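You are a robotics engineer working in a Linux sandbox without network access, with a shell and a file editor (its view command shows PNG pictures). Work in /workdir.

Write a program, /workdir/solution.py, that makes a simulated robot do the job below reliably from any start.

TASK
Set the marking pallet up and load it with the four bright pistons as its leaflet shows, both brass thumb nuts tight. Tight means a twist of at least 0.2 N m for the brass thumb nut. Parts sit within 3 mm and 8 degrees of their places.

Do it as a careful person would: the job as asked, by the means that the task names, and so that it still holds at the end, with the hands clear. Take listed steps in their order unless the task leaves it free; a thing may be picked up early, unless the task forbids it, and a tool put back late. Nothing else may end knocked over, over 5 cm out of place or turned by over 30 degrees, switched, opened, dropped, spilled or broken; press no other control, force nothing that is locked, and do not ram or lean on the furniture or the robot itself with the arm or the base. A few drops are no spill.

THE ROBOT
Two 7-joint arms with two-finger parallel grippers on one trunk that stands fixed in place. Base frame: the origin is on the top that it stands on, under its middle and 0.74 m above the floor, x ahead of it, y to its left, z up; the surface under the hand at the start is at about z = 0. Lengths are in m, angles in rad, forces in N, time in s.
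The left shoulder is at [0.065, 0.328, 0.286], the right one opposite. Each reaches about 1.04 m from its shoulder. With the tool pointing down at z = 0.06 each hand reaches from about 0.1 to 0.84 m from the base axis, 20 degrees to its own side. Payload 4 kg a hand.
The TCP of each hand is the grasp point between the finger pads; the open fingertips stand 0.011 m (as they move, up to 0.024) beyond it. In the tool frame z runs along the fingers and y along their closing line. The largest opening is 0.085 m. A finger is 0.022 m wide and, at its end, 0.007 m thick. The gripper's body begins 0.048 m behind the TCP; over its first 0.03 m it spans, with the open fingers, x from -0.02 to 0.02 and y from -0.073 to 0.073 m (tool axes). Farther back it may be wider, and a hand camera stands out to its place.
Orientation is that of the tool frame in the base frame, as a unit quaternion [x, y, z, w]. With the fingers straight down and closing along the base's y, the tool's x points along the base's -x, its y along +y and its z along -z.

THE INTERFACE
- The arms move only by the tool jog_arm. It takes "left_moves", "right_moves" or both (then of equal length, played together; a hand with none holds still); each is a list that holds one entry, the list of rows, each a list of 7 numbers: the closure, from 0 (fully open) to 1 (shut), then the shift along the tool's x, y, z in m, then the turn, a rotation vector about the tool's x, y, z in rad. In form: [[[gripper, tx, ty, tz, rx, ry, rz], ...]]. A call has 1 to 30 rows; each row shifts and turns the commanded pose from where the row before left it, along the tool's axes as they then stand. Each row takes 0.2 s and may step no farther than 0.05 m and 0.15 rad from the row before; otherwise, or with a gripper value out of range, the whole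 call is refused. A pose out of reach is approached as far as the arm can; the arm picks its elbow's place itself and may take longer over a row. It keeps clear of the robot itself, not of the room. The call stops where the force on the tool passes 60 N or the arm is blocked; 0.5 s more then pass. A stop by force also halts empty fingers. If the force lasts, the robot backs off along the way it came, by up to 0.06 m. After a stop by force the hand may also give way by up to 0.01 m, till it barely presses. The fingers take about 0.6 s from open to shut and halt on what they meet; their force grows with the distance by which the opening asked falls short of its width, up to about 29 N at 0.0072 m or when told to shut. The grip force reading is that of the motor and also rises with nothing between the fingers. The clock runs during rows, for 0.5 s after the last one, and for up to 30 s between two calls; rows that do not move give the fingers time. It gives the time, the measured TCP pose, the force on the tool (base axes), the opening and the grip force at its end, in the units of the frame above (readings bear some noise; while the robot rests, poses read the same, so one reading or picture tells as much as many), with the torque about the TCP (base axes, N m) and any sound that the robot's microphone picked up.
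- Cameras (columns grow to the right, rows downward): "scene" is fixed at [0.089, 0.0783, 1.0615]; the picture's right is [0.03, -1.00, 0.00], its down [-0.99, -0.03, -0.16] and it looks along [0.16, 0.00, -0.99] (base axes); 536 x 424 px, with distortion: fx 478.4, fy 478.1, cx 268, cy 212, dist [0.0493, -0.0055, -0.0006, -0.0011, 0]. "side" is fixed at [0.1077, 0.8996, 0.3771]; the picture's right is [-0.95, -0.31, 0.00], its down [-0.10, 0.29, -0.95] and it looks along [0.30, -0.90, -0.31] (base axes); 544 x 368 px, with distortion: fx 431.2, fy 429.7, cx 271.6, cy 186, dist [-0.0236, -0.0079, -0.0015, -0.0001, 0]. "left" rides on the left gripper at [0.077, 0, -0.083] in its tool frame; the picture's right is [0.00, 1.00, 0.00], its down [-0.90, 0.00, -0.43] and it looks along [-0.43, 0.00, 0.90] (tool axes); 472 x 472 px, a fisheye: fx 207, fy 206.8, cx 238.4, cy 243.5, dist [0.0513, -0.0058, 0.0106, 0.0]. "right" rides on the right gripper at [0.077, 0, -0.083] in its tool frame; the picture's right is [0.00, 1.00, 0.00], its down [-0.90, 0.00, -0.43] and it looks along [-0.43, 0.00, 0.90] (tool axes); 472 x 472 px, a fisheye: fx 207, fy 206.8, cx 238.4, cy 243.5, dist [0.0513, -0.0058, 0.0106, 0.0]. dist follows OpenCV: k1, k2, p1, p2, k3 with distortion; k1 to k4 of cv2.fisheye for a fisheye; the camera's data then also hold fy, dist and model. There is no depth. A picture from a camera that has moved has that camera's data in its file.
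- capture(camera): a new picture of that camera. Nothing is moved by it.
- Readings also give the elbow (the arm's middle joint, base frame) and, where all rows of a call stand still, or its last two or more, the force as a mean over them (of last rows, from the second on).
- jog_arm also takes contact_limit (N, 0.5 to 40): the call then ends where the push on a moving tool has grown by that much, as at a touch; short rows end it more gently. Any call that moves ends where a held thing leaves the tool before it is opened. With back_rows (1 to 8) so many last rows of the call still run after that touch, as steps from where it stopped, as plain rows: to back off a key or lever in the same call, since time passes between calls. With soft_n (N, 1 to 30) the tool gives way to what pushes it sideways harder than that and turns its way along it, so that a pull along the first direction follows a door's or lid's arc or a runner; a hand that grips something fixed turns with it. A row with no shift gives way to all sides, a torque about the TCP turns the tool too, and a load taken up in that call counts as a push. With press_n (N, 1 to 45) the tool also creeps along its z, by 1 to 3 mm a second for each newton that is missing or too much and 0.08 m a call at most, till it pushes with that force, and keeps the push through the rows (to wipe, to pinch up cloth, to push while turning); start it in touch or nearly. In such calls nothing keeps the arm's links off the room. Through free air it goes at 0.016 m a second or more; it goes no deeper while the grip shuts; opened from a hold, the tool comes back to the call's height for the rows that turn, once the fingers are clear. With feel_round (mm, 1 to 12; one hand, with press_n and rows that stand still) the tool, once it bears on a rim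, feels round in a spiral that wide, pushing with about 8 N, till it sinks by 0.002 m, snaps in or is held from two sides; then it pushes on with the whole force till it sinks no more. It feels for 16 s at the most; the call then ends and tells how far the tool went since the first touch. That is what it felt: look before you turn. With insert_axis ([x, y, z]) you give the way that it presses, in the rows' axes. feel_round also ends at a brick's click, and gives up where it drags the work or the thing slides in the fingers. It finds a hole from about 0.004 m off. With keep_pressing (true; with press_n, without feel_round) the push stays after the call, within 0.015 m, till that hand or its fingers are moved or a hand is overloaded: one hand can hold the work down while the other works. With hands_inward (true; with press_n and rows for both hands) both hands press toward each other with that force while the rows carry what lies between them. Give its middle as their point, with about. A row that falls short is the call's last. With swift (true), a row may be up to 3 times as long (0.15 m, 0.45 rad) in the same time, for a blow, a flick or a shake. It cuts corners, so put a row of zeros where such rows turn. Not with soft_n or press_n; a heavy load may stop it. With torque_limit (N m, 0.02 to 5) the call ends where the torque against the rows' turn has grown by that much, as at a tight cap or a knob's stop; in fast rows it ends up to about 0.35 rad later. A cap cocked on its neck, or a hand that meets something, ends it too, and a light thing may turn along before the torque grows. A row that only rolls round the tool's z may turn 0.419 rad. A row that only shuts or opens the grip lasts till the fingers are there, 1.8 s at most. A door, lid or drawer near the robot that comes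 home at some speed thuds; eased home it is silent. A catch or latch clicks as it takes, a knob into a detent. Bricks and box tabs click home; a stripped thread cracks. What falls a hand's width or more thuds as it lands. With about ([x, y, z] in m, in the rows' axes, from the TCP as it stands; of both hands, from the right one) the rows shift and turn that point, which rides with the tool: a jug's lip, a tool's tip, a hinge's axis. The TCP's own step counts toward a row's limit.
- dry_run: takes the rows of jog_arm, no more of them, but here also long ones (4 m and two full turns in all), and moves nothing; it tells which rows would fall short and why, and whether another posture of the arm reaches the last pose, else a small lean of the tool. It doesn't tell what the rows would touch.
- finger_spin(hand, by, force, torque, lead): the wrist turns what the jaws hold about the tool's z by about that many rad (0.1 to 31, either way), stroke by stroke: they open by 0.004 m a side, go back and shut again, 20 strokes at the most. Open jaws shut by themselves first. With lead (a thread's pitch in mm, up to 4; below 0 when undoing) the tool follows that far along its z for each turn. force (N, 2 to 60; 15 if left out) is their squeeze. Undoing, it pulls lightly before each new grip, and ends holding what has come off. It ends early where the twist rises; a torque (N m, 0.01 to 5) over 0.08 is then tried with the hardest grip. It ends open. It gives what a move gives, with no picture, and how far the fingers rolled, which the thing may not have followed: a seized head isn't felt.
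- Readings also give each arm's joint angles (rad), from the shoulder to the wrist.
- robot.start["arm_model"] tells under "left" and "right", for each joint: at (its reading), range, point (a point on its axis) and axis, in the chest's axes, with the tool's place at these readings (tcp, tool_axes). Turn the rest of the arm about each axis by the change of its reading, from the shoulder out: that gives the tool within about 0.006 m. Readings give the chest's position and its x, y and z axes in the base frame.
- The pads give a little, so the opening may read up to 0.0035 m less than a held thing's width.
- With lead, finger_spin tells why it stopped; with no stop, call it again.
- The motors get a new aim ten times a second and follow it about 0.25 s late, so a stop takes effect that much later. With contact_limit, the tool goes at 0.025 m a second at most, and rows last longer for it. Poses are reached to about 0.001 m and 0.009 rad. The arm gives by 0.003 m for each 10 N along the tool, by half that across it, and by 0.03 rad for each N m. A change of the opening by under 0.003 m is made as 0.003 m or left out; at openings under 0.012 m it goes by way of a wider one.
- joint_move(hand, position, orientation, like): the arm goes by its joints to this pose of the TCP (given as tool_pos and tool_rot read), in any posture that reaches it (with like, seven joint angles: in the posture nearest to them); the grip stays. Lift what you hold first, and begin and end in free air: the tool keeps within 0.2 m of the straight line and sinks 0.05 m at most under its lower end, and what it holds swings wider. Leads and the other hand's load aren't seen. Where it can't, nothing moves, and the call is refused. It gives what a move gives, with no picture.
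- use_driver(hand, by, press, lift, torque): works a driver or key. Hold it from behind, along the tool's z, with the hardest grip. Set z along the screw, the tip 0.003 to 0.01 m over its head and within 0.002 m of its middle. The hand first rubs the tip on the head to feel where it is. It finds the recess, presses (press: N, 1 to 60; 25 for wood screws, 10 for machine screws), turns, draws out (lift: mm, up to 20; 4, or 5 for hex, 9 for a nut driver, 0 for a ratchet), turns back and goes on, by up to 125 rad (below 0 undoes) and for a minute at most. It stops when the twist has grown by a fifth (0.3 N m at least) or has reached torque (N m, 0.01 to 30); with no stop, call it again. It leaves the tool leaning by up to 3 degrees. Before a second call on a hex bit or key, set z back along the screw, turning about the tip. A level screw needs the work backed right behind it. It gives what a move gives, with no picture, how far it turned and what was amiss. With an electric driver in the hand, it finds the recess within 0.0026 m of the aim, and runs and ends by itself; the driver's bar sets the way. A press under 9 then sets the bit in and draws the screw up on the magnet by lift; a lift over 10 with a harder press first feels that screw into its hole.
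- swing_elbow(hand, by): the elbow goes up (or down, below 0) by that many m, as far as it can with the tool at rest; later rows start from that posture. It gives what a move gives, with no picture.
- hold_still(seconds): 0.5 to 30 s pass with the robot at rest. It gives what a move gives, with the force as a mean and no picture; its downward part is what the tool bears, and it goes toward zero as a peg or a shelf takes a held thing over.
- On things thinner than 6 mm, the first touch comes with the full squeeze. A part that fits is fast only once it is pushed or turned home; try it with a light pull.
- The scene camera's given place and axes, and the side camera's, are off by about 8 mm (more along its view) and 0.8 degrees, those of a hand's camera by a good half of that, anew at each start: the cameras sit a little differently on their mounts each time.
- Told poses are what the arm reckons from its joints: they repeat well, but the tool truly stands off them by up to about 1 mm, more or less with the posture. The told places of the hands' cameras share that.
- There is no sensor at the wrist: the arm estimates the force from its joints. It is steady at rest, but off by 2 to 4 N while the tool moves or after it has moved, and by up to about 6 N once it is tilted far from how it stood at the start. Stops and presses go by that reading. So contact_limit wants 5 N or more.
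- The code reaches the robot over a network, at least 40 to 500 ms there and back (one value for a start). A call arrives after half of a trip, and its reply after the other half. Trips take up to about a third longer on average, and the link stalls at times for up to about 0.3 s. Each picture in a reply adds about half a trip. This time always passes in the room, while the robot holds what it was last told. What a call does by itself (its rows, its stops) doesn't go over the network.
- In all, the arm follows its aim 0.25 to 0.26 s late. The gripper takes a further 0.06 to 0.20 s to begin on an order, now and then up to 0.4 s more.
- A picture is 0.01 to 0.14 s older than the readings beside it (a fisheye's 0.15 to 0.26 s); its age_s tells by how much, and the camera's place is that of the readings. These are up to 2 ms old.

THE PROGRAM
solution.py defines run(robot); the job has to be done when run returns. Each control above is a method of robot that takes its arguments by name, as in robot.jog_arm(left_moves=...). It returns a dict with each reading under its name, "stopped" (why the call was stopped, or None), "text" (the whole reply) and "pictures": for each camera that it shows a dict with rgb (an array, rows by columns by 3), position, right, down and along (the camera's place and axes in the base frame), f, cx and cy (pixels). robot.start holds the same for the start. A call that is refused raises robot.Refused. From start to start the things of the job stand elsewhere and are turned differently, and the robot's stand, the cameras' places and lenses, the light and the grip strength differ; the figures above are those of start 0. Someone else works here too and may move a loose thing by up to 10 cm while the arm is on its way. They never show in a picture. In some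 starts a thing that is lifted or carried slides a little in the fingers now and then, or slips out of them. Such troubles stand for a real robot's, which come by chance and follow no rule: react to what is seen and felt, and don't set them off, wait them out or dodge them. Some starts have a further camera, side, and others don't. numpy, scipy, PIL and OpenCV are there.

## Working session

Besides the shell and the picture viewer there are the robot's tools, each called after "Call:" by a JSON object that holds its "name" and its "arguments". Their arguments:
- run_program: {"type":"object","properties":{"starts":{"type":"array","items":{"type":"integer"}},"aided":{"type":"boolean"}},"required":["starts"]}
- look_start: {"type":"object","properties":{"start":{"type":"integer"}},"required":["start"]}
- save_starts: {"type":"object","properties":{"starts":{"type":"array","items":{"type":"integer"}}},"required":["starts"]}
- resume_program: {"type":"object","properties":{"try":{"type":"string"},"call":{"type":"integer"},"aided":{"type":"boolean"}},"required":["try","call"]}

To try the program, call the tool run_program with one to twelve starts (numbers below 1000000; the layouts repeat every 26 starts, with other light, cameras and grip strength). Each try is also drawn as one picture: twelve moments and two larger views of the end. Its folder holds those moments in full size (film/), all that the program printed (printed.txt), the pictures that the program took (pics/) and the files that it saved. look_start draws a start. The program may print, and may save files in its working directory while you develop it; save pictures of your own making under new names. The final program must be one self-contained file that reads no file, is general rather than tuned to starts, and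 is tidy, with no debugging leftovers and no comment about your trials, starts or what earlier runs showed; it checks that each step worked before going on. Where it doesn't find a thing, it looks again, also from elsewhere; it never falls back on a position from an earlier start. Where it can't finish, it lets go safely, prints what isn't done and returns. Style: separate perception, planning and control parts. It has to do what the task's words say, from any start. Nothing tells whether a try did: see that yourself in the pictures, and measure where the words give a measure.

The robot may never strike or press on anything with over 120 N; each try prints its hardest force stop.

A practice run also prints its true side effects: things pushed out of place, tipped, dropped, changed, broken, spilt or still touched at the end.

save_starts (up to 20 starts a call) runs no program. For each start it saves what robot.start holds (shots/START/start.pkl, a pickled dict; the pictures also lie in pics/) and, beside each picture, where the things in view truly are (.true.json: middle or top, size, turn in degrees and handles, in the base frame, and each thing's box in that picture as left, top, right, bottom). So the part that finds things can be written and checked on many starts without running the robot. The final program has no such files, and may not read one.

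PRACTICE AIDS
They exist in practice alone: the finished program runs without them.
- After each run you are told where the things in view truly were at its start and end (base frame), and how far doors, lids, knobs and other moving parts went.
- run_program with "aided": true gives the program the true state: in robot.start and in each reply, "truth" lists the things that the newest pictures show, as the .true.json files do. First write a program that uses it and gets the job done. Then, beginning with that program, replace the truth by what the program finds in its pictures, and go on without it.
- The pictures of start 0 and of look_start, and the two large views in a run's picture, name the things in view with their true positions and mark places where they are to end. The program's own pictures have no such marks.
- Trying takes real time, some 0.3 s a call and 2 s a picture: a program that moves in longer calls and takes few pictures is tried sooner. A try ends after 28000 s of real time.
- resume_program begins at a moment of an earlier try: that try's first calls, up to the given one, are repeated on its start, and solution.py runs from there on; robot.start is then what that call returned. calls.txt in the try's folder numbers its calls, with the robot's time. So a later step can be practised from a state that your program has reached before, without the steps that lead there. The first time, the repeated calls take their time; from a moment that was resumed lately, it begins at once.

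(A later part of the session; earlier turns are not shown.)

```bash
cd /workdir && cat src/55_detect.py src/58_scene.py; cat dev/lib.py
```

```text
# ======================================================================================
# Perception: the loose parts
# ======================================================================================

STEADY, LEANING = (6, 6, 0.6, 0.7, 0.7, 10), (6, 6, 6, 9, 9, 9)
LIKELY, SURE, CERTAIN = 0.5, 0.65, 0.8
STAMP, SLACK = 30, 7


@dataclass(eq=False)
class Part:
    """A part as last seen; since is the first picture that can show it lying like this."""

    kind: Kind
    frame: np.ndarray
    spread: tuple
    score: float = 0.0
    since: int = 0
    grain: float = 1.0
    goal: np.ndarray = None

    @property
    def middle(self):
        return apply(self.frame, self.kind.model.middle)

    @property
    def solid(self):
        return self.kind.model.solid.moved(self.frame)


def resting_turns(kind, tilts):
    """The ways in which a kind can lie at the given tilts, as far as its outline tells them apart."""
    yaws = np.radians(np.arange(0, 360, 15))
    rolls = [0.0] if kind.is_round else np.radians(np.arange(0, 360 / kind.symmetry, 45))
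    turns = []
    for tilt in tilts:
        if tilt % 180:
            turns += [turn(Z, yaws) @ turn(X, math.radians(tilt)) @ turn(Z, roll) for roll in rolls]
        else:
            own = yaws[:1] if kind.is_round else yaws[:len(yaws) // kind.symmetry]
            turns.append(turn(Z, own) @ turn(X, math.radians(tilt)))
    return np.concatenate(turns)


def resting_poses(kind, tilts, view, ray, level):
    """Poses in which a kind rests on the given level with its coloured middle on a ray."""
    turns = resting_turns(kind, tilts)
    heights = level - (turns[:, 2] @ kind.model.hull.T).min(axis=1)
    in_hole = (turns[:, 2, 2] > 0.999) & (heights > level + MM) & (level > 0)
    turns = np.concatenate([turns, turns[in_hole]])
    heights = np.concatenate([heights, np.full(in_hole.sum(), level)])
    middles = turns @ kind.model.middle
    points = view.eye + ray * ((heights + middles[:, 2] - view.eye[2]) / ray[2])[:, None]
    return pose(points - middles, turns)


def match_outlines(view, model, frames, blockers, lookalikes):
    """Slides the outline of each pose over the model's colour; gives scores and shifted poses."""
    middles = apply(frames, [model.middle])[:, 0]
    along, reach = unit(middles[0] - view.eye), np.median(norm(middles - view.eye))
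    across = swing(-Z, along)[:, :2].T
    cell = model.blob_radius / (STAMP / 2 - 3.5)
    steps = (np.arange(STAMP + 2 * SLACK) - (STAMP - 1) / 2 - SLACK) * cell
    cells = view.eye + reach * along + steps[:, None, None] * across[1] + steps[:, None] * across[0]
    known = view.sees(cells) & (blockers.entry(view.eye, cells) > 1)
    known &= np.isinf(lookalikes.entry(view.eye, cells))
    member = view.sample(view.layer(model.colour), view.project(cells)) * known
    rays = apply(frames, model.blob.hull().reshape(-1, 3)) - view.eye
    corners = (rays @ across.T) * (reach / cell / (rays @ along))[..., None] + (STAMP - 1) / 2
    stamps = np.zeros((len(frames), 2, STAMP, STAMP), np.uint8)
    for (inside, band), pieces in zip(stamps, np.round(corners * 16).astype(np.int32).reshape(len(frames), -1, 32, 2)):
        for points in pieces:
            middle = points.mean(axis=0)
            points = points - 7 * unit(points - middle)
            cv2.fillConvexPoly(inside, cv2.convexHull(points.astype(np.int32)), 1, cv2.LINE_8, 4)
        band[:] = cv2.dilate(inside, np.ones((5, 5), np.uint8)) - inside
    stamps = stamps.reshape(-1, STAMP * STAMP).astype(np.float32)
    windows = np.lib.stride_tricks.sliding_window_view(np.float32([member, known]), (STAMP, STAMP), (1, 2))
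    coloured, seen = np.moveaxis((stamps @ windows.reshape(-1, STAMP * STAMP).T).reshape(len(stamps), 2, -1), 1, 0)
    share = coloured / np.maximum(seen, 0.75 * stamps.sum(axis=1)[:, None] + 1)
    scores = share[0::2] - share[1::2]
    rows, columns = np.divmod(scores.argmax(axis=1), 2 * SLACK + 1)
    rays = along * reach + cell * np.stack([columns - SLACK, rows - SLACK], axis=-1) @ across
    found = view.eye + rays * ((middles[:, 2] - view.eye[2]) / rays[:, 2])[:, None]
    return scores.max(axis=1), shifted(frames, found - middles)


def best_outlines(kind, scores, frames, count):
    """The best matching poses that differ from each other."""
    chosen = []
    for i in np.argsort(-scores)[:60]:
        if len(chosen) == count or scores[i] < max(0.35, scores.max() - 0.2):
            break
        turns = [tilt_of(inverse(frames[i]) @ other) if kind.is_round else kind.mismatch(frames[i], other)[1]
                 for _, other in chosen]
        heights = [abs(frames[i, 2, 3] - other[2, 3]) for _, other in chosen]
        if all(angle > 0.35 or height > 8 * MM for angle, height in zip(turns, heights)):
            chosen.append((scores[i], frames[i]))
    return chosen


def bore_angle(kind, frame, sights):
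    """The turn about a piston's axis that lays its pin bore on the darkest spot of its side."""
    mark = kind.model.marks[-1]
    centre = mark.points.mean(axis=0)
    rim = (mark.points - centre)[np.abs(mark.points - centre)[:, 2] < 4 * MM]
    inside, beside = centre + np.vstack([0.6 * rim, 0.25 * rim]), centre + rim * [1.45, 1, 1]
    angles = np.radians(np.arange(0, 360, 2.0))
    turned_frames = frame @ pose(matrix=turn(Z, angles))
    evidence = np.zeros(len(angles))
    for view, blockers in sights:
        points = [apply(turned_frames, p) for p in (inside, beside)]
        dark, light = (view.sample(view.layer("shade"), view.project(p)).mean(axis=1) for p in points)
        middles = points[0].mean(axis=1)
        facing = np.sum(unit(view.eye - middles) * turned_frames[:, :3, 1], axis=1)
        clear = (view.sees(points[1]) & (blockers.entry(view.eye, points[1]) > 1)).all(axis=1)
        size = np.clip(facing * 5 * MM / view.pixel_size(middles) - 0.5, 0, 3)
        evidence += clear * size * (np.minimum(dark - light, 1.2) - 0.25)
    evidence = ndimage.gaussian_filter1d(evidence.reshape(2, -1).sum(axis=0), 1.5, mode="wrap")
    return wrap(angles[np.argmax(evidence)], np.pi), evidence.max()
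class Scene:
    """What is known of the bench, kept up to date from the hands' pictures."""

    def __init__(self):
        self.views, self.parts, self.leaflets = [], [], []
        self.pallet = self.kit = self.bench_end = None
        self.clutter = Solid()

    def read_layout(self, views):
        """Finds the things that stay where they are; what a picture doesn't show is kept."""
        if self.pallet is None:
            fits = [find_pallet(view) for view in views]
            fit = max(fits, key=lambda f: f.support * min(1, f.counts[0] / 400))
            if fit.support < 0.6 or fit.counts[0] < 300:
                return
            self.pallet = flat_pose(*fit.frame[:2, 3], PALLET_TOP, yaw_of(fit.frame))
        kit = find_kit(views, self.pallet)
        self.kit = self.kit if kit is None else kit
        self.leaflets = find_leaflets(views) or self.leaflets
        beyond = (self.pallet if self.kit is None else self.kit)[1, 3] + 0.08
        self.bench_end = find_bench_end(views, beyond) or self.bench_end or beyond

    def furniture(self):
        solid = joined(LEAFLET.solid.moved(frame) for frame in self.leaflets)
        for model, frame in ((PALLET, self.pallet), (KIT, self.kit)):
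            solid += Solid() if frame is None else model.solid.moved(frame)
        return solid

    def solids(self, but=None):
        return joined(part.solid for part in self.parts if part is not but)

    def sight(self, view, but=None):
        """A picture with all that may hide something in it."""
        return view, view.blockers + self.furniture().grown(-0.7 * MM) + self.solids(but).grown(-0.3 * MM)

    def level_under(self, view, ray):
        """The height of the board or bench top on which a thing along this ray would stand."""
        levels = [0.0]
        for model, frame in ((PALLET, self.pallet), (KIT, self.kit)):
            if frame is not None:
                point = view.eye + ray * (frame[2, 3] + 0.02 - view.eye[2]) / ray[2]
                edge = np.min(model.blob.half[0, :2] - np.abs(apply(inverse(frame), point)[:2]))
                levels = [frame[2, 3]] + levels * int(edge < 0.03) if edge > -0.015 else levels
        return levels

    def loose(self, kind):
        return [part for part in self.parts if part.kind is kind and part.goal is None]

    def missing(self, kind):
        return sum(part.kind is kind and part.score > SURE for part in self.parts) < len(kind.goals)

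    def witnesses(self, part, view):
        """The sharpest earlier pictures that show a place from other sides than this one does."""
        point, chosen = part.middle, [view]
        earlier = [v for v in self.views[part.since:] if v is not view and v.pixel_size(point) < 2.2 * MM]
        for other in sorted(earlier[-40:], key=lambda v: v.pixel_size(point)):
            if (all(unit(point - other.eye) @ unit(point - v.eye) < 0.97 for v in chosen)
                    and other.sees(point) and other.blockers.entry(other.eye, point) > 1):
                chosen.append(other)
        return chosen[1:3]

    def refine(self, part, view, known=None, reaches=(4, 3, 2, 1.5)):
        """A part fitted to a picture, and to earlier ones as far as they agree."""
        kind, model = part.kind, part.kind.model
        sights = [self.sight(v, known) for v in [view] + self.witnesses(part, view)]
        frame = part.frame
        fit = fit_edges(model, frame, sights[:1], part.spread, reaches)
        if fit.supports[0] > 0.35 and len(sights) > 1:
            joint = fit_edges(model, fit.frame if part.spread is STEADY else frame, sights, part.spread, reaches)
            if joint.supports[0] > fit.supports[0] - 0.08:
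                fit = joint
        sights = [sight for sight, support in zip(sights, fit.supports) if support > 0.4] or sights[:1]
        if kind in (WIDE_PISTON, NARROW_PISTON):
            angle, _ = bore_angle(kind, fit.frame, sights)
            fit.frame = fit.frame @ flat_pose(0, 0, 0, angle)
        agreeing = sum(max(0, support - 0.4) for support in fit.supports[1:])
        score = fit.supports[0] + 0.15 * agreeing + 0.03 * (part.spread is STEADY)
        return Part(kind, fit.frame, part.spread, score, part.since, view.pixel_size(part.middle))

    def identify(self, view, ray, colour, known=None):
        """The part of this colour that best explains what is seen along a ray, if any does."""
        _, blockers = self.sight(view, known)
        lookalikes = self.lookalikes(colour, known)
        kinds = [kind for kind in STEPS if kind.model.colour == colour
                 and sum(p.kind is kind and p.goal is not None for p in self.parts) < len(kind.goals)]
        best = None
        for fallen in (False, True):
            for kind in kinds:
                tilts = kind.falls if fallen else (0,) + kind.leans
                if not tilts:
                    continue
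                frames = np.concatenate([resting_poses(kind, tilts, view, ray, level)
                                         for level in self.level_under(view, ray)])
                matches = match_outlines(view, kind.model, frames, blockers, lookalikes)
                for outline, frame in best_outlines(kind, *matches, 4):
                    spread = STEADY if abs(frame[2, 2]) > 0.999 else LEANING
                    part = self.refine(Part(kind, frame, spread, since=known.since if known else 0), view, known)
                    part.score = 0.75 * part.score + 0.25 * outline - 0.03 * fallen
                    best = part if best is None or part.score > best.score else best
            if best and best.score > CERTAIN:
                break
        return best if best and best.score > LIKELY else None

    def lookalikes(self, colour, but=None):
        """Known things that show the same colour."""
        solid = joined(part.solid for part in self.parts if part is not but and part.kind.model.colour == colour)
        if colour in SEATS:
            solid += joined(rod(41, (0, 1), x, y) for x, y in SEATS[colour]).moved(self.pallet)
        return solid

    def unexplained(self, view, colour):
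        """Rays through the middles of the patches of a colour that nothing known accounts for."""
        mask = (view.layer(colour) * view.unblocked() > 0.5).astype(np.uint8)
        rays = view.rays(np.stack([columns, rows], axis=-1))
        spots = view.eye + rays * (-view.eye[2] / np.minimum(rays[:, 2:], -0.3))
        keep = (rays[:, 2] < -0.3) & (spots[:, 1] < self.bench_end + 0.06) & (np.abs(spots[:, 0] - 0.3) < 0.5)
        hiding = self.lookalikes(colour) + joined(LEAFLET.solid.moved(frame) for frame in self.leaflets)
        hiding += self.furniture() if colour == "grey" else Solid()
        keep[keep] = np.isinf(hiding.grown(2 * MM).entry(view.eye, spots[keep]))
        mask[rows[~keep], columns[~keep]] = 0
        _, _, stats, centres = cv2.connectedComponentsWithStats(mask)
        radii = [kind.model.blob_radius for kind in STEPS if kind.model.colour == colour]
        found = []
        for area, ray in zip(stats[1:, cv2.CC_STAT_AREA], view.rays(centres[1:])):
            grain = view.pixel_size(view.eye + ray * (0.02 - view.eye[2]) / ray[2])
            if grain < 2.4 * MM and 0.4 * min(radii) < grain * math.sqrt(area) < 2.6 * max(radii):
                found.append(ray)
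        return found

    def in_sight(self, view, part):
        _, blockers = self.sight(view, part)
        points = apply(part.frame, part.kind.model.blob.grown(-MM).hull().reshape(-1, 3))
        points = points[points[:, 2] >= np.median(points[:, 2]) - MM]
        return np.mean(view.sees(points) & (blockers.entry(view.eye, points) > 1)) > 0.75

    def update(self, view, focus=None):
        """Checks the loose parts in a new picture, the one in focus afresh, and looks for missing ones."""
        for part in [p for p in self.parts if p.goal is None]:
            grain = view.pixel_size(part.middle)
            if part is focus or (grain < max(MM, 0.9 * part.grain) and self.in_sight(view, part)):
                seen = self.refine(part, view, part)
                if part is focus or seen.score < CERTAIN:
                    fresh = self.identify(view, unit(part.middle - view.eye), part.kind.model.colour, part)
                    seen = fresh if fresh and fresh.score > seen.score - 0.03 else seen
                if seen.score > LIKELY:
                    vars(part).update(vars(seen))
                else:
                    self.parts.remove(part)
        for colour in dict.fromkeys(kind.model.colour for kind in STEPS if self.missing(kind)):
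            for ray in self.unexplained(view, colour):
                part = self.identify(view, ray, colour)
                if part and self.solids().distance(part.middle) > 2 * MM:
                    self.parts.append(part)
import glob,pickle,sys,json,time
sys.path.insert(0,"/workdir"); from tools_truth import truth,start
for f in sorted(glob.glob('/workdir/src/*.py')): exec(compile(open(f).read(),f,'exec'))
np.set_printoptions(precision=3,suppress=True,linewidth=200)
def rec(f):
    d=pickle.load(open(f,'rb')); v=View(d['pic'],robot_of(d['r'],eye=d['pic']['position'])); v.tool=d['T']; v.op=d['op']; v.hand=hand_solid(d['op']).moved(d['T']); v.r=d['r']; return v
S0=start(0); CH={s:Chain(S0['arm_model'][s],S0['chest position']) for s in('left','right')}
def robot_of(r,eye):
    out=stand_solid(CH.values())
    for s in CH:
        T=pose(r[s+'_tool_pos'],Rotation.from_quat(r[s+'_tool_rot']).as_matrix())
        out+=arm_solid(CH[s],np.array(r[s+'_joint angles']))+(hand_solid(r[s+'_opening'])+camera_mounts()).moved(T)
    return out[out.distances(np.array(eye,float))>.012]
def start_views(s):
    r=start(s); return [View(p,robot_of(r,p['position'])) for p in r['pictures'].values()]
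def crop(v,c,half,n=450,gamma=1):
    uv=v.project(c); h=half/v.pixel_size(c); s=n/(2*h)
    M=np.array([[s,0,n/2-s*uv[0]],[0,s,n/2-s*uv[1]]])
    im=cv2.warpAffine(v.rgb,M,(n,n),flags=cv2.INTER_CUBIC)
    return (255*np.clip(im/255,0,1)**gamma).astype(np.uint8)[...,::-1].copy(),M
def overlay(v,model,F,blockers,half=None,n=450,gamma=.7,c=None):
    im,M=crop(v,apply(F,model.middle) if c is None else c,half or model.radius*1.15,n,gamma)
    e=find_edges(v,model,F,blockers,1.5)
    for p,h,t in zip(v.project(e.points)@M[:,:2].T+M[:,2],e.hits(),e.weights>.5):
        cv2.circle(im,(int(p[0]*8),int(p[1]*8)),12 if t else 8,((0,255,0) if t else (255,255,0)) if h>.5 else (255,0,255),-1,cv2.LINE_AA,3)
    return im
def grid(ims,cols):
    ims=list(ims)
    while len(ims)%cols: ims.append(np.zeros_like(ims[0]))
    return np.vstack([np.hstack(ims[i:i+cols]) for i in range(0,len(ims),cols)])
def show(F): return '(%.1f %.1f %.1f) yaw %.1f tilt %.1f'%(*(F[:3,3]*1000),np.degrees(yaw_of(F)),np.degrees(tilt_of(F)))
def dims(make,x0,obs,free=None,rounds=4,spread=(3,3,3,3,3,10),prior=2.0):
    """obs: list of [frame, sights, spread?]; refine the sizes x and all frames"""
    x=np.array(x0,float); free=list(range(len(x))) if free is None else free
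    for it in range(rounds):
        m=make(x); rows=[];res=[];W=[]; sp=[np.full(len(free),prior)]
        for k,o in enumerate(obs):
            s=o[2] if len(o)>2 else spread
            o[0]=fit_edges(m,o[0],o[1],s,(2,1.5) if it else (4,3,2,1.5)).frame
            sp.append(np.r_[np.array(s[:3])*MM,np.radians(s[3:])]+1e-7)
            for v,b in o[1]:
                e=find_edges(v,m,o[0],b,2 if it<2 else 1.5)
                if not len(e.points): continue
                J=np.zeros((len(e.points),len(free)+6*len(obs))); J[:,len(free)+6*k:len(free)+6*k+6]=e.jacobian(pose(apply(o[0],m.middle)))
                from scipy.spatial import cKDTree
                eye=apply(inverse(o[0]),v.eye)
                allp=lambda m:np.vstack([m.creases[0],m.solid.flanks(eye,m.spacing)[0]]+[k.points for k in m.marks])
                P0=allp(m); idx=cKDTree(P0).query(apply(inverse(o[0]),e.points))[1]
                for j,i in enumerate(free):
                    for h in (1e-4,-1e-4):
                        y=x.copy(); y[i]+=h; P1=allp(make(y))
                        if len(P1)==len(P0): J[:,j]=(((P1-P0)[idx]@o[0][:3,:3].T)*e.slopes).sum(1)/h; break
                rows.append(J);res.append(e.offsets);W.append(e.found)
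        sp=np.concatenate(sp); J=np.vstack(rows); r=np.concatenate(res); W=np.concatenate(W)
        st=robust_step(J,r,W,sp,0*sp,.8 if it<2 else .5); x[free]+=st[:len(free)]
        for k,o in enumerate(obs):
            A=pose(apply(o[0],m.middle)); o[0]=A@twist(st[len(free)+6*k:len(free)+6*k+6])@inverse(A)@o[0]
    sd=np.sqrt(np.diag(np.linalg.inv((J.T*W/.25)@J+np.diag(sp**-2.))))[:len(free)]
    print('dims',np.round(x,2),'\n  sd',np.round(sd,2),'res',np.median(np.abs(r-J@st)[W>.5]).round(3)); return x
NAMES={'blue spigot':BLUE_SPIGOT,'red spigot':RED_SPIGOT,'index pin':PIN,'wide bright piston':WIDE_PISTON,'narrow bright piston':NARROW_PISTON,'spacer sleeve':SLEEVE,'mask plate':MASK}
def bbox_centre(p):
    h=p.kind.model.hull; return apply(p.frame,(h.min(0)+h.max(0))/2)
def compare(parts,things):
    things=[t for t in things if t['name'] in NAMES]; used=set()
    for p in sorted(parts,key=lambda p:p.kind.name):
        c=bbox_centre(p); m=[(norm(c-t['centre']),i) for i,t in enumerate(things) if NAMES[t['name']] is p.kind]
        txt=''
        if m:
            d,i=min(m); t=things[i]
            if d<.03:
                used.add(i); dy=wrap(np.degrees(yaw_of(p.frame))-t['yaw'],360/p.kind.symmetry) if p.kind.symmetry else 0
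                txt='err %s yaw %.1f tilt %.1f'%(((c-t['centre'])*1000).round(1),dy,np.degrees(tilt_of(p.frame))-t['tilt'])
            else: txt='FALSE'
        print('   %-14s %s sc %.2f gr %.2f %s %s'%(p.kind.name,show(p.frame),p.score,p.grain*1000,'S' if p.spread==STEADY else 'L',txt))
    for i,t in enumerate(things):
        if i not in used: print('   MISSED',t['name'],t['centre'],t['tilt'])
```

```bash
cd /workdir && cat solution.py; cat dev/arm0.py; cat tools_truth.py; cat tmp/t1.py tmp/t3.py; ls runs; ls shots/0 shots/0/pics; ls runs/007_start10
```

```text
"""Sets the marking pallet up and loads it as its leaflet shows.

The leaflet's order: spigots, index pins, pistons, key, spacer sleeves, mask plate, thumb nuts.
The file has four layers: models of the robot and the parts, perception, planning and control.
"""

import itertools
import math
from dataclasses import dataclass, field

import cv2
import numpy as np
from scipy import ndimage
from scipy.optimize import least_squares
from scipy.spatial.transform import Rotation
# ======================================================================================
# Geometry
# ======================================================================================

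MM = 0.001
X, Y, Z = np.eye(3)
TOOL_DOWN = np.diag([-1.0, 1.0, -1.0])


def unit(v):
    v = np.asarray(v, float)
    return v / np.maximum(np.linalg.norm(v, axis=-1, keepdims=True), 1e-12)


def norm(v):
    return np.linalg.norm(v, axis=-1)


def wrap(angle, period=2 * np.pi):
    return (angle + period / 2) % period - period / 2


def turn(axis, angle):
    """Rotation matrices about one unit axis by any array of angles."""
    k = np.array([[0, -axis[2], axis[1]], [axis[2], 0, -axis[0]], [-axis[1], axis[0], 0.0]])
    angle = np.asarray(angle, float)[..., None, None]
    return np.eye(3) + np.sin(angle) * k + (1 - np.cos(angle)) * (k @ k)


def rotation(rotvec):
    return Rotation.from_rotvec(rotvec).as_matrix()


def rotvec(matrix):
    return Rotation.from_matrix(matrix).as_rotvec()


def pose(position=(0, 0, 0), matrix=None):
    """Homogeneous transforms; arrays of positions or matrices give arrays of them."""
    position = np.asarray(position, float)
    matrix = np.eye(3) if matrix is None else np.asarray(matrix, float)
    out = np.zeros(np.broadcast_shapes(position.shape[:-1], matrix.shape[:-2]) + (4, 4))
    out[..., :3, :3], out[..., :3, 3], out[..., 3, 3] = matrix, position, 1
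    return out


def flat_pose(x, y, z, yaw=0.0):
    return pose((x, y, z), turn(Z, yaw))


def inverse(frame):
    back = np.swapaxes(frame[..., :3, :3], -1, -2)
    return pose(-np.einsum("...ij,...j->...i", back, frame[..., :3, 3]), back)


def apply(frame, points):
    """Points (n, 3) carried by one transform or by each of an array of them."""
    points = np.asarray(points, float)
    if frame.ndim == 2:
        return points @ frame[:3, :3].T + frame[:3, 3]
    return points @ np.swapaxes(frame[..., :3, :3], -1, -2) + frame[..., None, :3, 3]


def shifted(frame, offset):
    out = frame.copy()
    out[..., :3, 3] += offset
    return out


def turned(frame, matrix, about):
    """A pose after a rotation, given in base axes, about a point."""
    about = np.asarray(about, float)
    return pose(about - matrix @ about, matrix) @ frame


def between(a, b, share):
    """Poses on the straight way from a to b."""
    share = np.asarray(share, float)[..., None]
    spin = rotation(share * rotvec(a[:3, :3].T @ b[:3, :3]))
    return pose(a[:3, 3] + share * (b[:3, 3] - a[:3, 3]), a[:3, :3] @ spin)


def gap(a, b):
    """Distance and angle between two poses."""
    return norm(a[:3, 3] - b[:3, 3]), norm(rotvec(a[:3, :3].T @ b[:3, :3]))


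def yaw_of(frame):
    return math.atan2(frame[1, 0] - frame[0, 1], frame[0, 0] + frame[1, 1])


def tilt_of(frame):
    return np.arccos(np.clip(frame[..., 2, 2], -1, 1))


def swing(a, b):
    """The shortest rotation that takes direction a to direction b."""
    axis = np.cross(a, b)
    if norm(axis) < 1e-9:
        axis = np.cross(a, X if abs(a[0]) < 0.9 else Y) * 1e-9
    return turn(unit(axis), math.atan2(norm(axis), float(np.dot(a, b))))
# ======================================================================================
# Model of the robot
# ======================================================================================


class Chain:
    """Kinematics of one seven-joint arm, for whole arrays of postures at once."""

    def __init__(self, model, chest):
        points = np.array(model["point"] + [model["tcp"]], float)
        axes = unit(model["axis"])
        tool = np.array(model["tool_axes"], float).T
        for i in range(6, -1, -1):
            back = turn(axes[i], -model["at"][i])
            points[i + 1:] = (points[i + 1:] - points[i]) @ back.T + points[i]
            axes[i + 1:] = axes[i + 1:] @ back.T
            tool = back @ tool
        points += chest
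        self.points, self.axes = points[:7], np.round(axes)
        self.home = pose(points[7], np.round(tool))
        self.low, self.high = np.array(model["range"], float).T
        self.sense = self.axes.sum(axis=1)
        self.shoulder = np.array([*points[0, :2], points[1, 2]])
        self.upper, self.fore, self.hand = np.diff(points[[1, 3, 5, 7], 2])

    def links(self, q):
        frame, out = np.eye(4), []
        for i in range(7):
            spin = turn(self.axes[i], q[..., i])
            frame = frame @ pose(self.points[i] - spin @ self.points[i], spin)
            out.append(frame)
        return out

    def tool(self, q):
        return self.links(q)[-1] @ self.home

    def joints(self, q):
        """Shoulder, elbow and wrist centres and the tool's pose."""
        links = self.links(q)
        places = [apply(links[i], [[*self.shoulder[:2], self.points[i, 2]]])[..., 0, :]
                  for i in (1, 3, 5)]
        return (*places, links[-1] @ self.home)

    def refine(self, q, goal, rounds=5):
        """The least change of posture that brings the tool to its goal, and what is left over."""
        for i in range(rounds + 1):
            links = self.links(q)
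            tool = links[-1] @ self.home
            spin = 0.5 * np.cross(tool[..., :3, :3], goal[..., :3, :3], axis=-2).sum(axis=-1)
            miss = np.concatenate([goal[..., :3, 3] - tool[..., :3, 3], 0.3 * spin], axis=-1)
            if i == rounds:
                return q, norm(miss)
            columns = []
            for link, axis, point in zip(links, self.axes, self.points):
                axis = link[..., :3, :3] @ axis
                lever = tool[..., :3, 3] - link[..., :3, :3] @ point - link[..., :3, 3]
                columns.append(np.concatenate([np.cross(axis, lever), 0.3 * axis], axis=-1))
            jacobian = np.stack(columns, axis=-1)
            back = np.swapaxes(jacobian, -1, -2)
            step = back @ np.linalg.solve(jacobian @ back + 2e-5 * np.eye(6), miss[..., None])
            q = q + np.clip(step[..., 0], -0.3, 0.3)

    def solve(self, goal, swivel):
        """Postures with the elbow swivelled out of the upright plane, and whether they exist."""
        reach = goal[..., :3, 3] - self.hand * goal[..., :3, 2] - self.shoulder
        span, along = norm(reach), unit(reach)
        aside = unit(np.cross(Z, along))
        up = np.cross(along, aside)
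        cosine = (self.upper ** 2 + span ** 2 - self.fore ** 2) / (2 * self.upper * span)
        lift = np.arccos(np.clip(cosine, -1, 0.9999))[..., None]
        swivel = np.asarray(swivel, float)[..., None]
        upper = along * np.cos(lift) + np.sin(lift) * (up * np.cos(swivel) + aside * np.sin(swivel))
        fore = unit(reach - self.upper * upper)
        lean = np.where(np.sum(upper * along * [1, 1, 0], axis=-1) < 0, -1.0, 1.0)
        a1, a2 = self._polar(upper, lean)
        frame = turn(Z, a1) @ turn(Y, a2)
        a3, a4 = self._polar(np.einsum("...ji,...j->...i", frame, fore), 1.0)
        frame = frame @ turn(Z, a3) @ turn(Y, a4)
        rest = np.swapaxes(frame, -1, -2) @ goal[..., :3, :3] @ self.home[:3, :3].T
        a5, a6 = self._polar(rest[..., 2], np.where(rest[..., 0, 2] < 0, -1.0, 1.0))
        rest = np.swapaxes(turn(Z, a5) @ turn(Y, a6), -1, -2) @ rest
        a7 = np.arctan2(rest[..., 1, 0], rest[..., 0, 0])
        q = np.stack([a1, a2, a3, a4, a5, a6, a7], axis=-1) * self.sense
        q, miss = self.refine(q, goal, 2)
        q = wrap(q)
        return q, (miss < 1.5 * MM) & (cosine < 1)

    @staticmethod
    def _polar(direction, sign):
        x, y, z = np.moveaxis(direction, -1, 0)
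        return np.arctan2(sign * y, sign * x), sign * np.arccos(np.clip(z, -1, 1))

    def slack(self, q):
        """How far each joint is from its nearer limit."""
        return np.minimum(q - self.low, self.high - q)
import pickle
np.set_printoptions(precision=4, suppress=True, linewidth=200)
class Arm:
    def __init__(s, robot, side):
        s.robot, s.side, s.grip = robot, side, 0.0
        s.ch = Chain(robot.start['arm_model'][side], robot.start['chest position'])
        s.take(robot.start); s.aim = s.T.copy()
    def take(s, r):
        s.last = r
        s.T = pose(r[s.side + '_tool_pos'], Rotation.from_quat(r[s.side + '_tool_rot']).as_matrix())
        s.q = np.array(r[s.side + '_joint angles']); s.F = np.array(r[s.side + '_ft_force']); s.op = r[s.side + '_opening']
    def extra(s, r):
        keys = ('time', 'left_', 'right_', 'chest', 'right joints', 'left joints')
        return ' | '.join(l for l in r['text'].split('\n') if not l.startswith(keys))
    def report(s, what, G, r):
        print(s.side, what, G[:3, 3], 'err', np.round((s.T[:3, 3] - G[:3, 3])*1000, 1), np.round(rotvec(s.T[:3, :3] @ G[:3, :3].T), 3), 'F', s.F, 'op', s.op, 't', r['time'], s.extra(r))
    def go(s, G=None, grip=None, step=0.045, rot=0.14, hold=0, **kw):
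        G = s.aim if G is None else G
        if grip is not None: s.grip = grip
        d, a = gap(s.aim, G); n = max(1, int(math.ceil(max(d/step, a/rot))))
        W = between(s.aim, G, np.linspace(0, 1, n + 1)); D = inverse(W[:-1]) @ W[1:]
        rows = [[s.grip, *x[:3, 3], *rotvec(x[:3, :3])] for x in D] + [[s.grip, 0, 0, 0, 0, 0, 0]]*hold
        qp = s.q.copy()
        for w in between(s.T, G, np.linspace(0, 1, 4*n + 1))[1:]: qp, _ = s.ch.refine(qp, w, 2)
        for i in range(0, len(rows), 30):
            r = s.robot.jog_arm(**{s.side + '_moves': [[[float(v) for v in w] for w in rows[i:i+30]]]}, **kw)
            s.take(r)
            if r['stopped']: break
        d, a = gap(s.T, G)
        s.aim = s.T.copy() if r['stopped'] or d > 0.004 or a > 0.04 else G.copy()
        s.report('go', G, r)
        if np.abs(s.q - qp).max() > 0.03: print('    q', s.q, 'pred', np.round(qp, 3))
        return r
    def jump(s, G, swivel=None):
        sw = np.radians(np.arange(-50, 51, 10)) if swivel is None else np.array([swivel])
        q, ok = s.ch.solve(np.broadcast_to(G, (len(sw), 4, 4)), sw)
        cost = sw**2 + 0.2*q[:, 4]**2 + 100*(~ok) + 100*(s.ch.slack(q).min(1) < 0.05)
        i = int(np.argmin(cost))
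        if cost[i] > 50: print('NO IK', G[:3, 3], q[i]); return None
        try:
            r = s.robot.joint_move(hand=s.side, position=G[:3, 3].tolist(), orientation=Rotation.from_matrix(G[:3, :3]).as_quat().tolist(), like=q[i].tolist())
        except s.robot.Refused as e:
            print('REFUSED', e); return None
        s.take(r); s.aim = G.copy() if gap(s.T, G)[0] < 0.004 else s.T.copy()
        s.report('jump', G, r)
        if np.abs(s.q - q[i]).max() > 0.03: print('    q', s.q, 'asked', np.round(q[i], 3))
        return r
    def look(s, name, cam=None):
        cam = cam or s.side
        p = s.robot.capture(camera=cam)['pictures'][cam]
        pickle.dump(dict(pic=p, T=s.T, q=s.q, op=s.op, r={k: v for k, v in s.last.items() if k != 'pictures'}), open(name + '.pkl', 'wb'))
CAMT = np.array([0.077, 0, -0.083])
def tool(p, yaw=0, pitch=0): return pose(p, turn(Z, math.radians(yaw)) @ turn(Y, -math.radians(pitch)) @ TOOL_DOWN)
def vpose(target, dist, yaw, pitch, off=0.0):
    R = tool((0, 0, 0), yaw, pitch)[:3, :3]
    return pose(np.array(target) - R @ np.array([math.sin(off), 0, math.cos(off)])*dist - R @ CAMT, R)
def view(a, name, *args):
    if a.jump(vpose(*args)): a.go(); a.look(name)
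def run(robot):
    print(list(robot.start.keys()))
    for c in ('left','scene','side'):
        p = robot.capture(camera=c)['pictures'][c]
        pickle.dump(dict(pic=p), open(c + '.pkl', 'wb'))
import pickle
np.set_printoptions(precision=4, suppress=True, linewidth=200)
class Arm:
    def __init__(s, robot, side):
        s.robot, s.side, s.grip = robot, side, 0.0
        s.ch = Chain(robot.start['arm_model'][side], robot.start['chest position'])
        s.take(robot.start); s.aim = s.T.copy()
    def take(s, r):
        s.last = r
        s.T = pose(r[s.side + '_tool_pos'], Rotation.from_quat(r[s.side + '_tool_rot']).as_matrix())
        s.q = np.array(r[s.side + '_joint angles']); s.F = np.array(r[s.side + '_ft_force']); s.op = r[s.side + '_opening']
    def extra(s, r):
        keys = ('time', 'left_', 'right_', 'chest', 'right joints', 'left joints')
        return ' | '.join(l for l in r['text'].split('\n') if not l.startswith(keys))
    def report(s, what, G, r):
        print(s.side, what, G[:3, 3], 'err', np.round((s.T[:3, 3] - G[:3, 3])*1000, 1), np.round(rotvec(s.T[:3, :3] @ G[:3, :3].T), 3), 'F', s.F, 'op', s.op, 't', r['time'], s.extra(r))
    def go(s, G=None, grip=None, step=0.045, rot=0.14, hold=0, **kw):
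        G = s.aim if G is None else G
        if grip is not None: s.grip = grip
        d, a = gap(s.aim, G); n = max(1, int(math.ceil(max(d/step, a/rot))))
        W = between(s.aim, G, np.linspace(0, 1, n + 1)); D = inverse(W[:-1]) @ W[1:]
        rows = [[s.grip, *x[:3, 3], *rotvec(x[:3, :3])] for x in D] + [[s.grip, 0, 0, 0, 0, 0, 0]]*hold
        qp = s.q.copy()
        for w in between(s.T, G, np.linspace(0, 1, 4*n + 1))[1:]: qp, _ = s.ch.refine(qp, w, 2)
        for i in range(0, len(rows), 30):
            r = s.robot.jog_arm(**{s.side + '_moves': [[[float(v) for v in w] for w in rows[i:i+30]]]}, **kw)
            s.take(r)
            if r['stopped']: break
        d, a = gap(s.T, G)
        s.aim = s.T.copy() if r['stopped'] or d > 0.004 or a > 0.04 else G.copy()
        s.report('go', G, r)
        if np.abs(s.q - qp).max() > 0.03: print('    q', s.q, 'pred', np.round(qp, 3))
        return r
    def jump(s, G, swivel=None):
        sw = np.radians(np.arange(-50, 51, 10)) if swivel is None else np.array([swivel])
        q, ok = s.ch.solve(np.broadcast_to(G, (len(sw), 4, 4)), sw)
        cost = sw**2 + 0.2*q[:, 4]**2 + 100*(~ok) + 100*(s.ch.slack(q).min(1) < 0.05)
        i = int(np.argmin(cost))
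        if cost[i] > 50: print('NO IK', G[:3, 3], q[i]); return None
        try:
            r = s.robot.joint_move(hand=s.side, position=G[:3, 3].tolist(), orientation=Rotation.from_matrix(G[:3, :3]).as_quat().tolist(), like=q[i].tolist())
        except s.robot.Refused as e:
            print('REFUSED', e); return None
        s.take(r); s.aim = G.copy() if gap(s.T, G)[0] < 0.004 else s.T.copy()
        s.report('jump', G, r)
        if np.abs(s.q - q[i]).max() > 0.03: print('    q', s.q, 'asked', np.round(q[i], 3))
        return r
    def look(s, name, cam=None):
        cam = cam or s.side
        p = s.robot.capture(camera=cam)['pictures'][cam]
        pickle.dump(dict(pic=p, T=s.T, q=s.q, op=s.op, r={k: v for k, v in s.last.items() if k != 'pictures'}), open(name + '.pkl', 'wb'))
CAMT = np.array([0.077, 0, -0.083])
def tool(p, yaw=0, pitch=0): return pose(p, turn(Z, math.radians(yaw)) @ turn(Y, -math.radians(pitch)) @ TOOL_DOWN)
def vpose(target, dist, yaw, pitch, off=0.0):
    R = tool((0, 0, 0), yaw, pitch)[:3, :3]
    return pose(np.array(target) - R @ np.array([math.sin(off), 0, math.cos(off)])*dist - R @ CAMT, R)
def view(a, name, *args):
    if a.jump(vpose(*args)): a.go(); a.look(name)
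import json,pickle,glob,numpy as np
def truth(s):
    out=[]
    for f in sorted(glob.glob(f'/workdir/shots/{s}/pics/*.true.json')):
        for t in json.load(open(f))['things']:
            if not any(o['name']==t['name'] and o['centre']==t['centre'] for o in out): out.append(t)
    return sorted(out,key=lambda t:t['name'])
def start(s): return pickle.load(open(f'/workdir/shots/{s}/start.pkl','rb'))
exec(open('dev/lib.py').read())
for s in range(26):
    t=time.time(); V=start_views(s); T={x['name']:x for x in truth(s)}; P=T['marking pallet']
    fits=[find_pallet(v) for v in V]; t1=time.time()-t
    b=max(fits,key=lambda f:f.support*min(1,f.counts[0]/400))
    kit=find_kit(V,b.frame); L=find_leaflets(V); be=find_bench(V)
    sl=max((x for x in truth(s) if x['name']=='spacer sleeve'),key=lambda x:x['centre'][1])['centre']
    print(s,'pal err',((b.frame[:2,3]-P['centre'][:2])*1000).round(),round(wrap(np.degrees(yaw_of(b.frame))-P['yaw'],360)),[(round(float(f.support),2),int(f.counts[0]),int(1000*norm(f.frame[:2,3]-P['centre'][:2]))) for f in fits],'kit',None if kit is None else (((kit[:2,3]-sl[:2])*1000).round().tolist(),round(np.degrees(yaw_of(kit)))),'leaf',[(*((l[:2,3]-sl[:2])*1000).round().tolist(),round(np.degrees(yaw_of(l)))) for l in L],'bench',np.round(be,3),'%.1f %.1f'%(t1,time.time()-t))
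exec(open('dev/lib.py').read())
mount,pal=pickle.load(open('tmp/cal10L.pkl','rb'))
sc=Scene(); V=start_views(10); sc.read_layout(V); print(sc.bench_end); sc.pallet=pal
W=[rec(f'runs/007_start10/{n}.pkl') for n in 'palL_0 palL_1 palL_2 palL_3 kit_0 kit_1 kit_2 kit_3 red_hover blue_hover pin_hover sleeve_hover narrow_hover'.split()]
for v in W: v.frame=v.told@mount; v.trust=1
sc.read_layout(V+W[:6]); print(sc.bench_end,show(sc.kit),[show(l) for l in sc.leaflets])
for i,v in enumerate(W):
    t=time.time(); sc.views.append(v); sc.update(v); print(i,len(sc.parts),'%.1f s'%(time.time()-t))
    if i in(3,12): compare(sc.parts,truth(10))
ims=[overlay(v,LEAFLET,sc.leaflets[0],v.blockers,half=.3) for v in W[:4]]+[overlay(v,KIT,sc.kit,v.blockers,half=.25) for v in W[3:7]]
cv2.imwrite('tmp/a.png',grid(ims,4))
003_start19
004_start0
005_start0
006_start0
007_start10
008_start10
shots/0:
pics
start.pkl

shots/0/pics:
000_left.json
000_left.png
000_left.true.json
000_right.json
000_right.png
000_right.true.json
000_scene.json
000_scene.png
000_scene.true.json
000_side.json
000_side.png
000_side.true.json
blue_held.pkl
blue_held2.pkl
blue_hover.pkl
blue_open.pkl
blue_side.pkl
blue_side2.pkl
blue_under.pkl
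calls.txt
film
film.png
kit_0.pkl
kit_1.pkl
kit_2.pkl
kit_3.pkl
narrow_held.pkl
narrow_held2.pkl
narrow_hover.pkl
narrow_open.pkl
narrow_side.pkl
narrow_side2.pkl
narrow_under.pkl
palL_0.pkl
palL_1.pkl
palL_2.pkl
palL_3.pkl
pics
pin_held.pkl
pin_held2.pkl
pin_hover.pkl
pin_open.pkl
pin_side.pkl
pin_side2.pkl
pin_under.pkl
printed.txt
red_held.pkl
red_held2.pkl
red_hover.pkl
red_open.pkl
red_side.pkl
red_side2.pkl
red_under.pkl
sleeve_held.pkl
sleeve_held2.pkl
sleeve_hover.pkl
sleeve_open.pkl
sleeve_side.pkl
sleeve_side2.pkl
sleeve_under.pkl
solution.py
wide_held.pkl
wide_held2.pkl
wide_hover.pkl
wide_open.pkl
wide_side.pkl
wide_side2.pkl
wide_under.pkl
```

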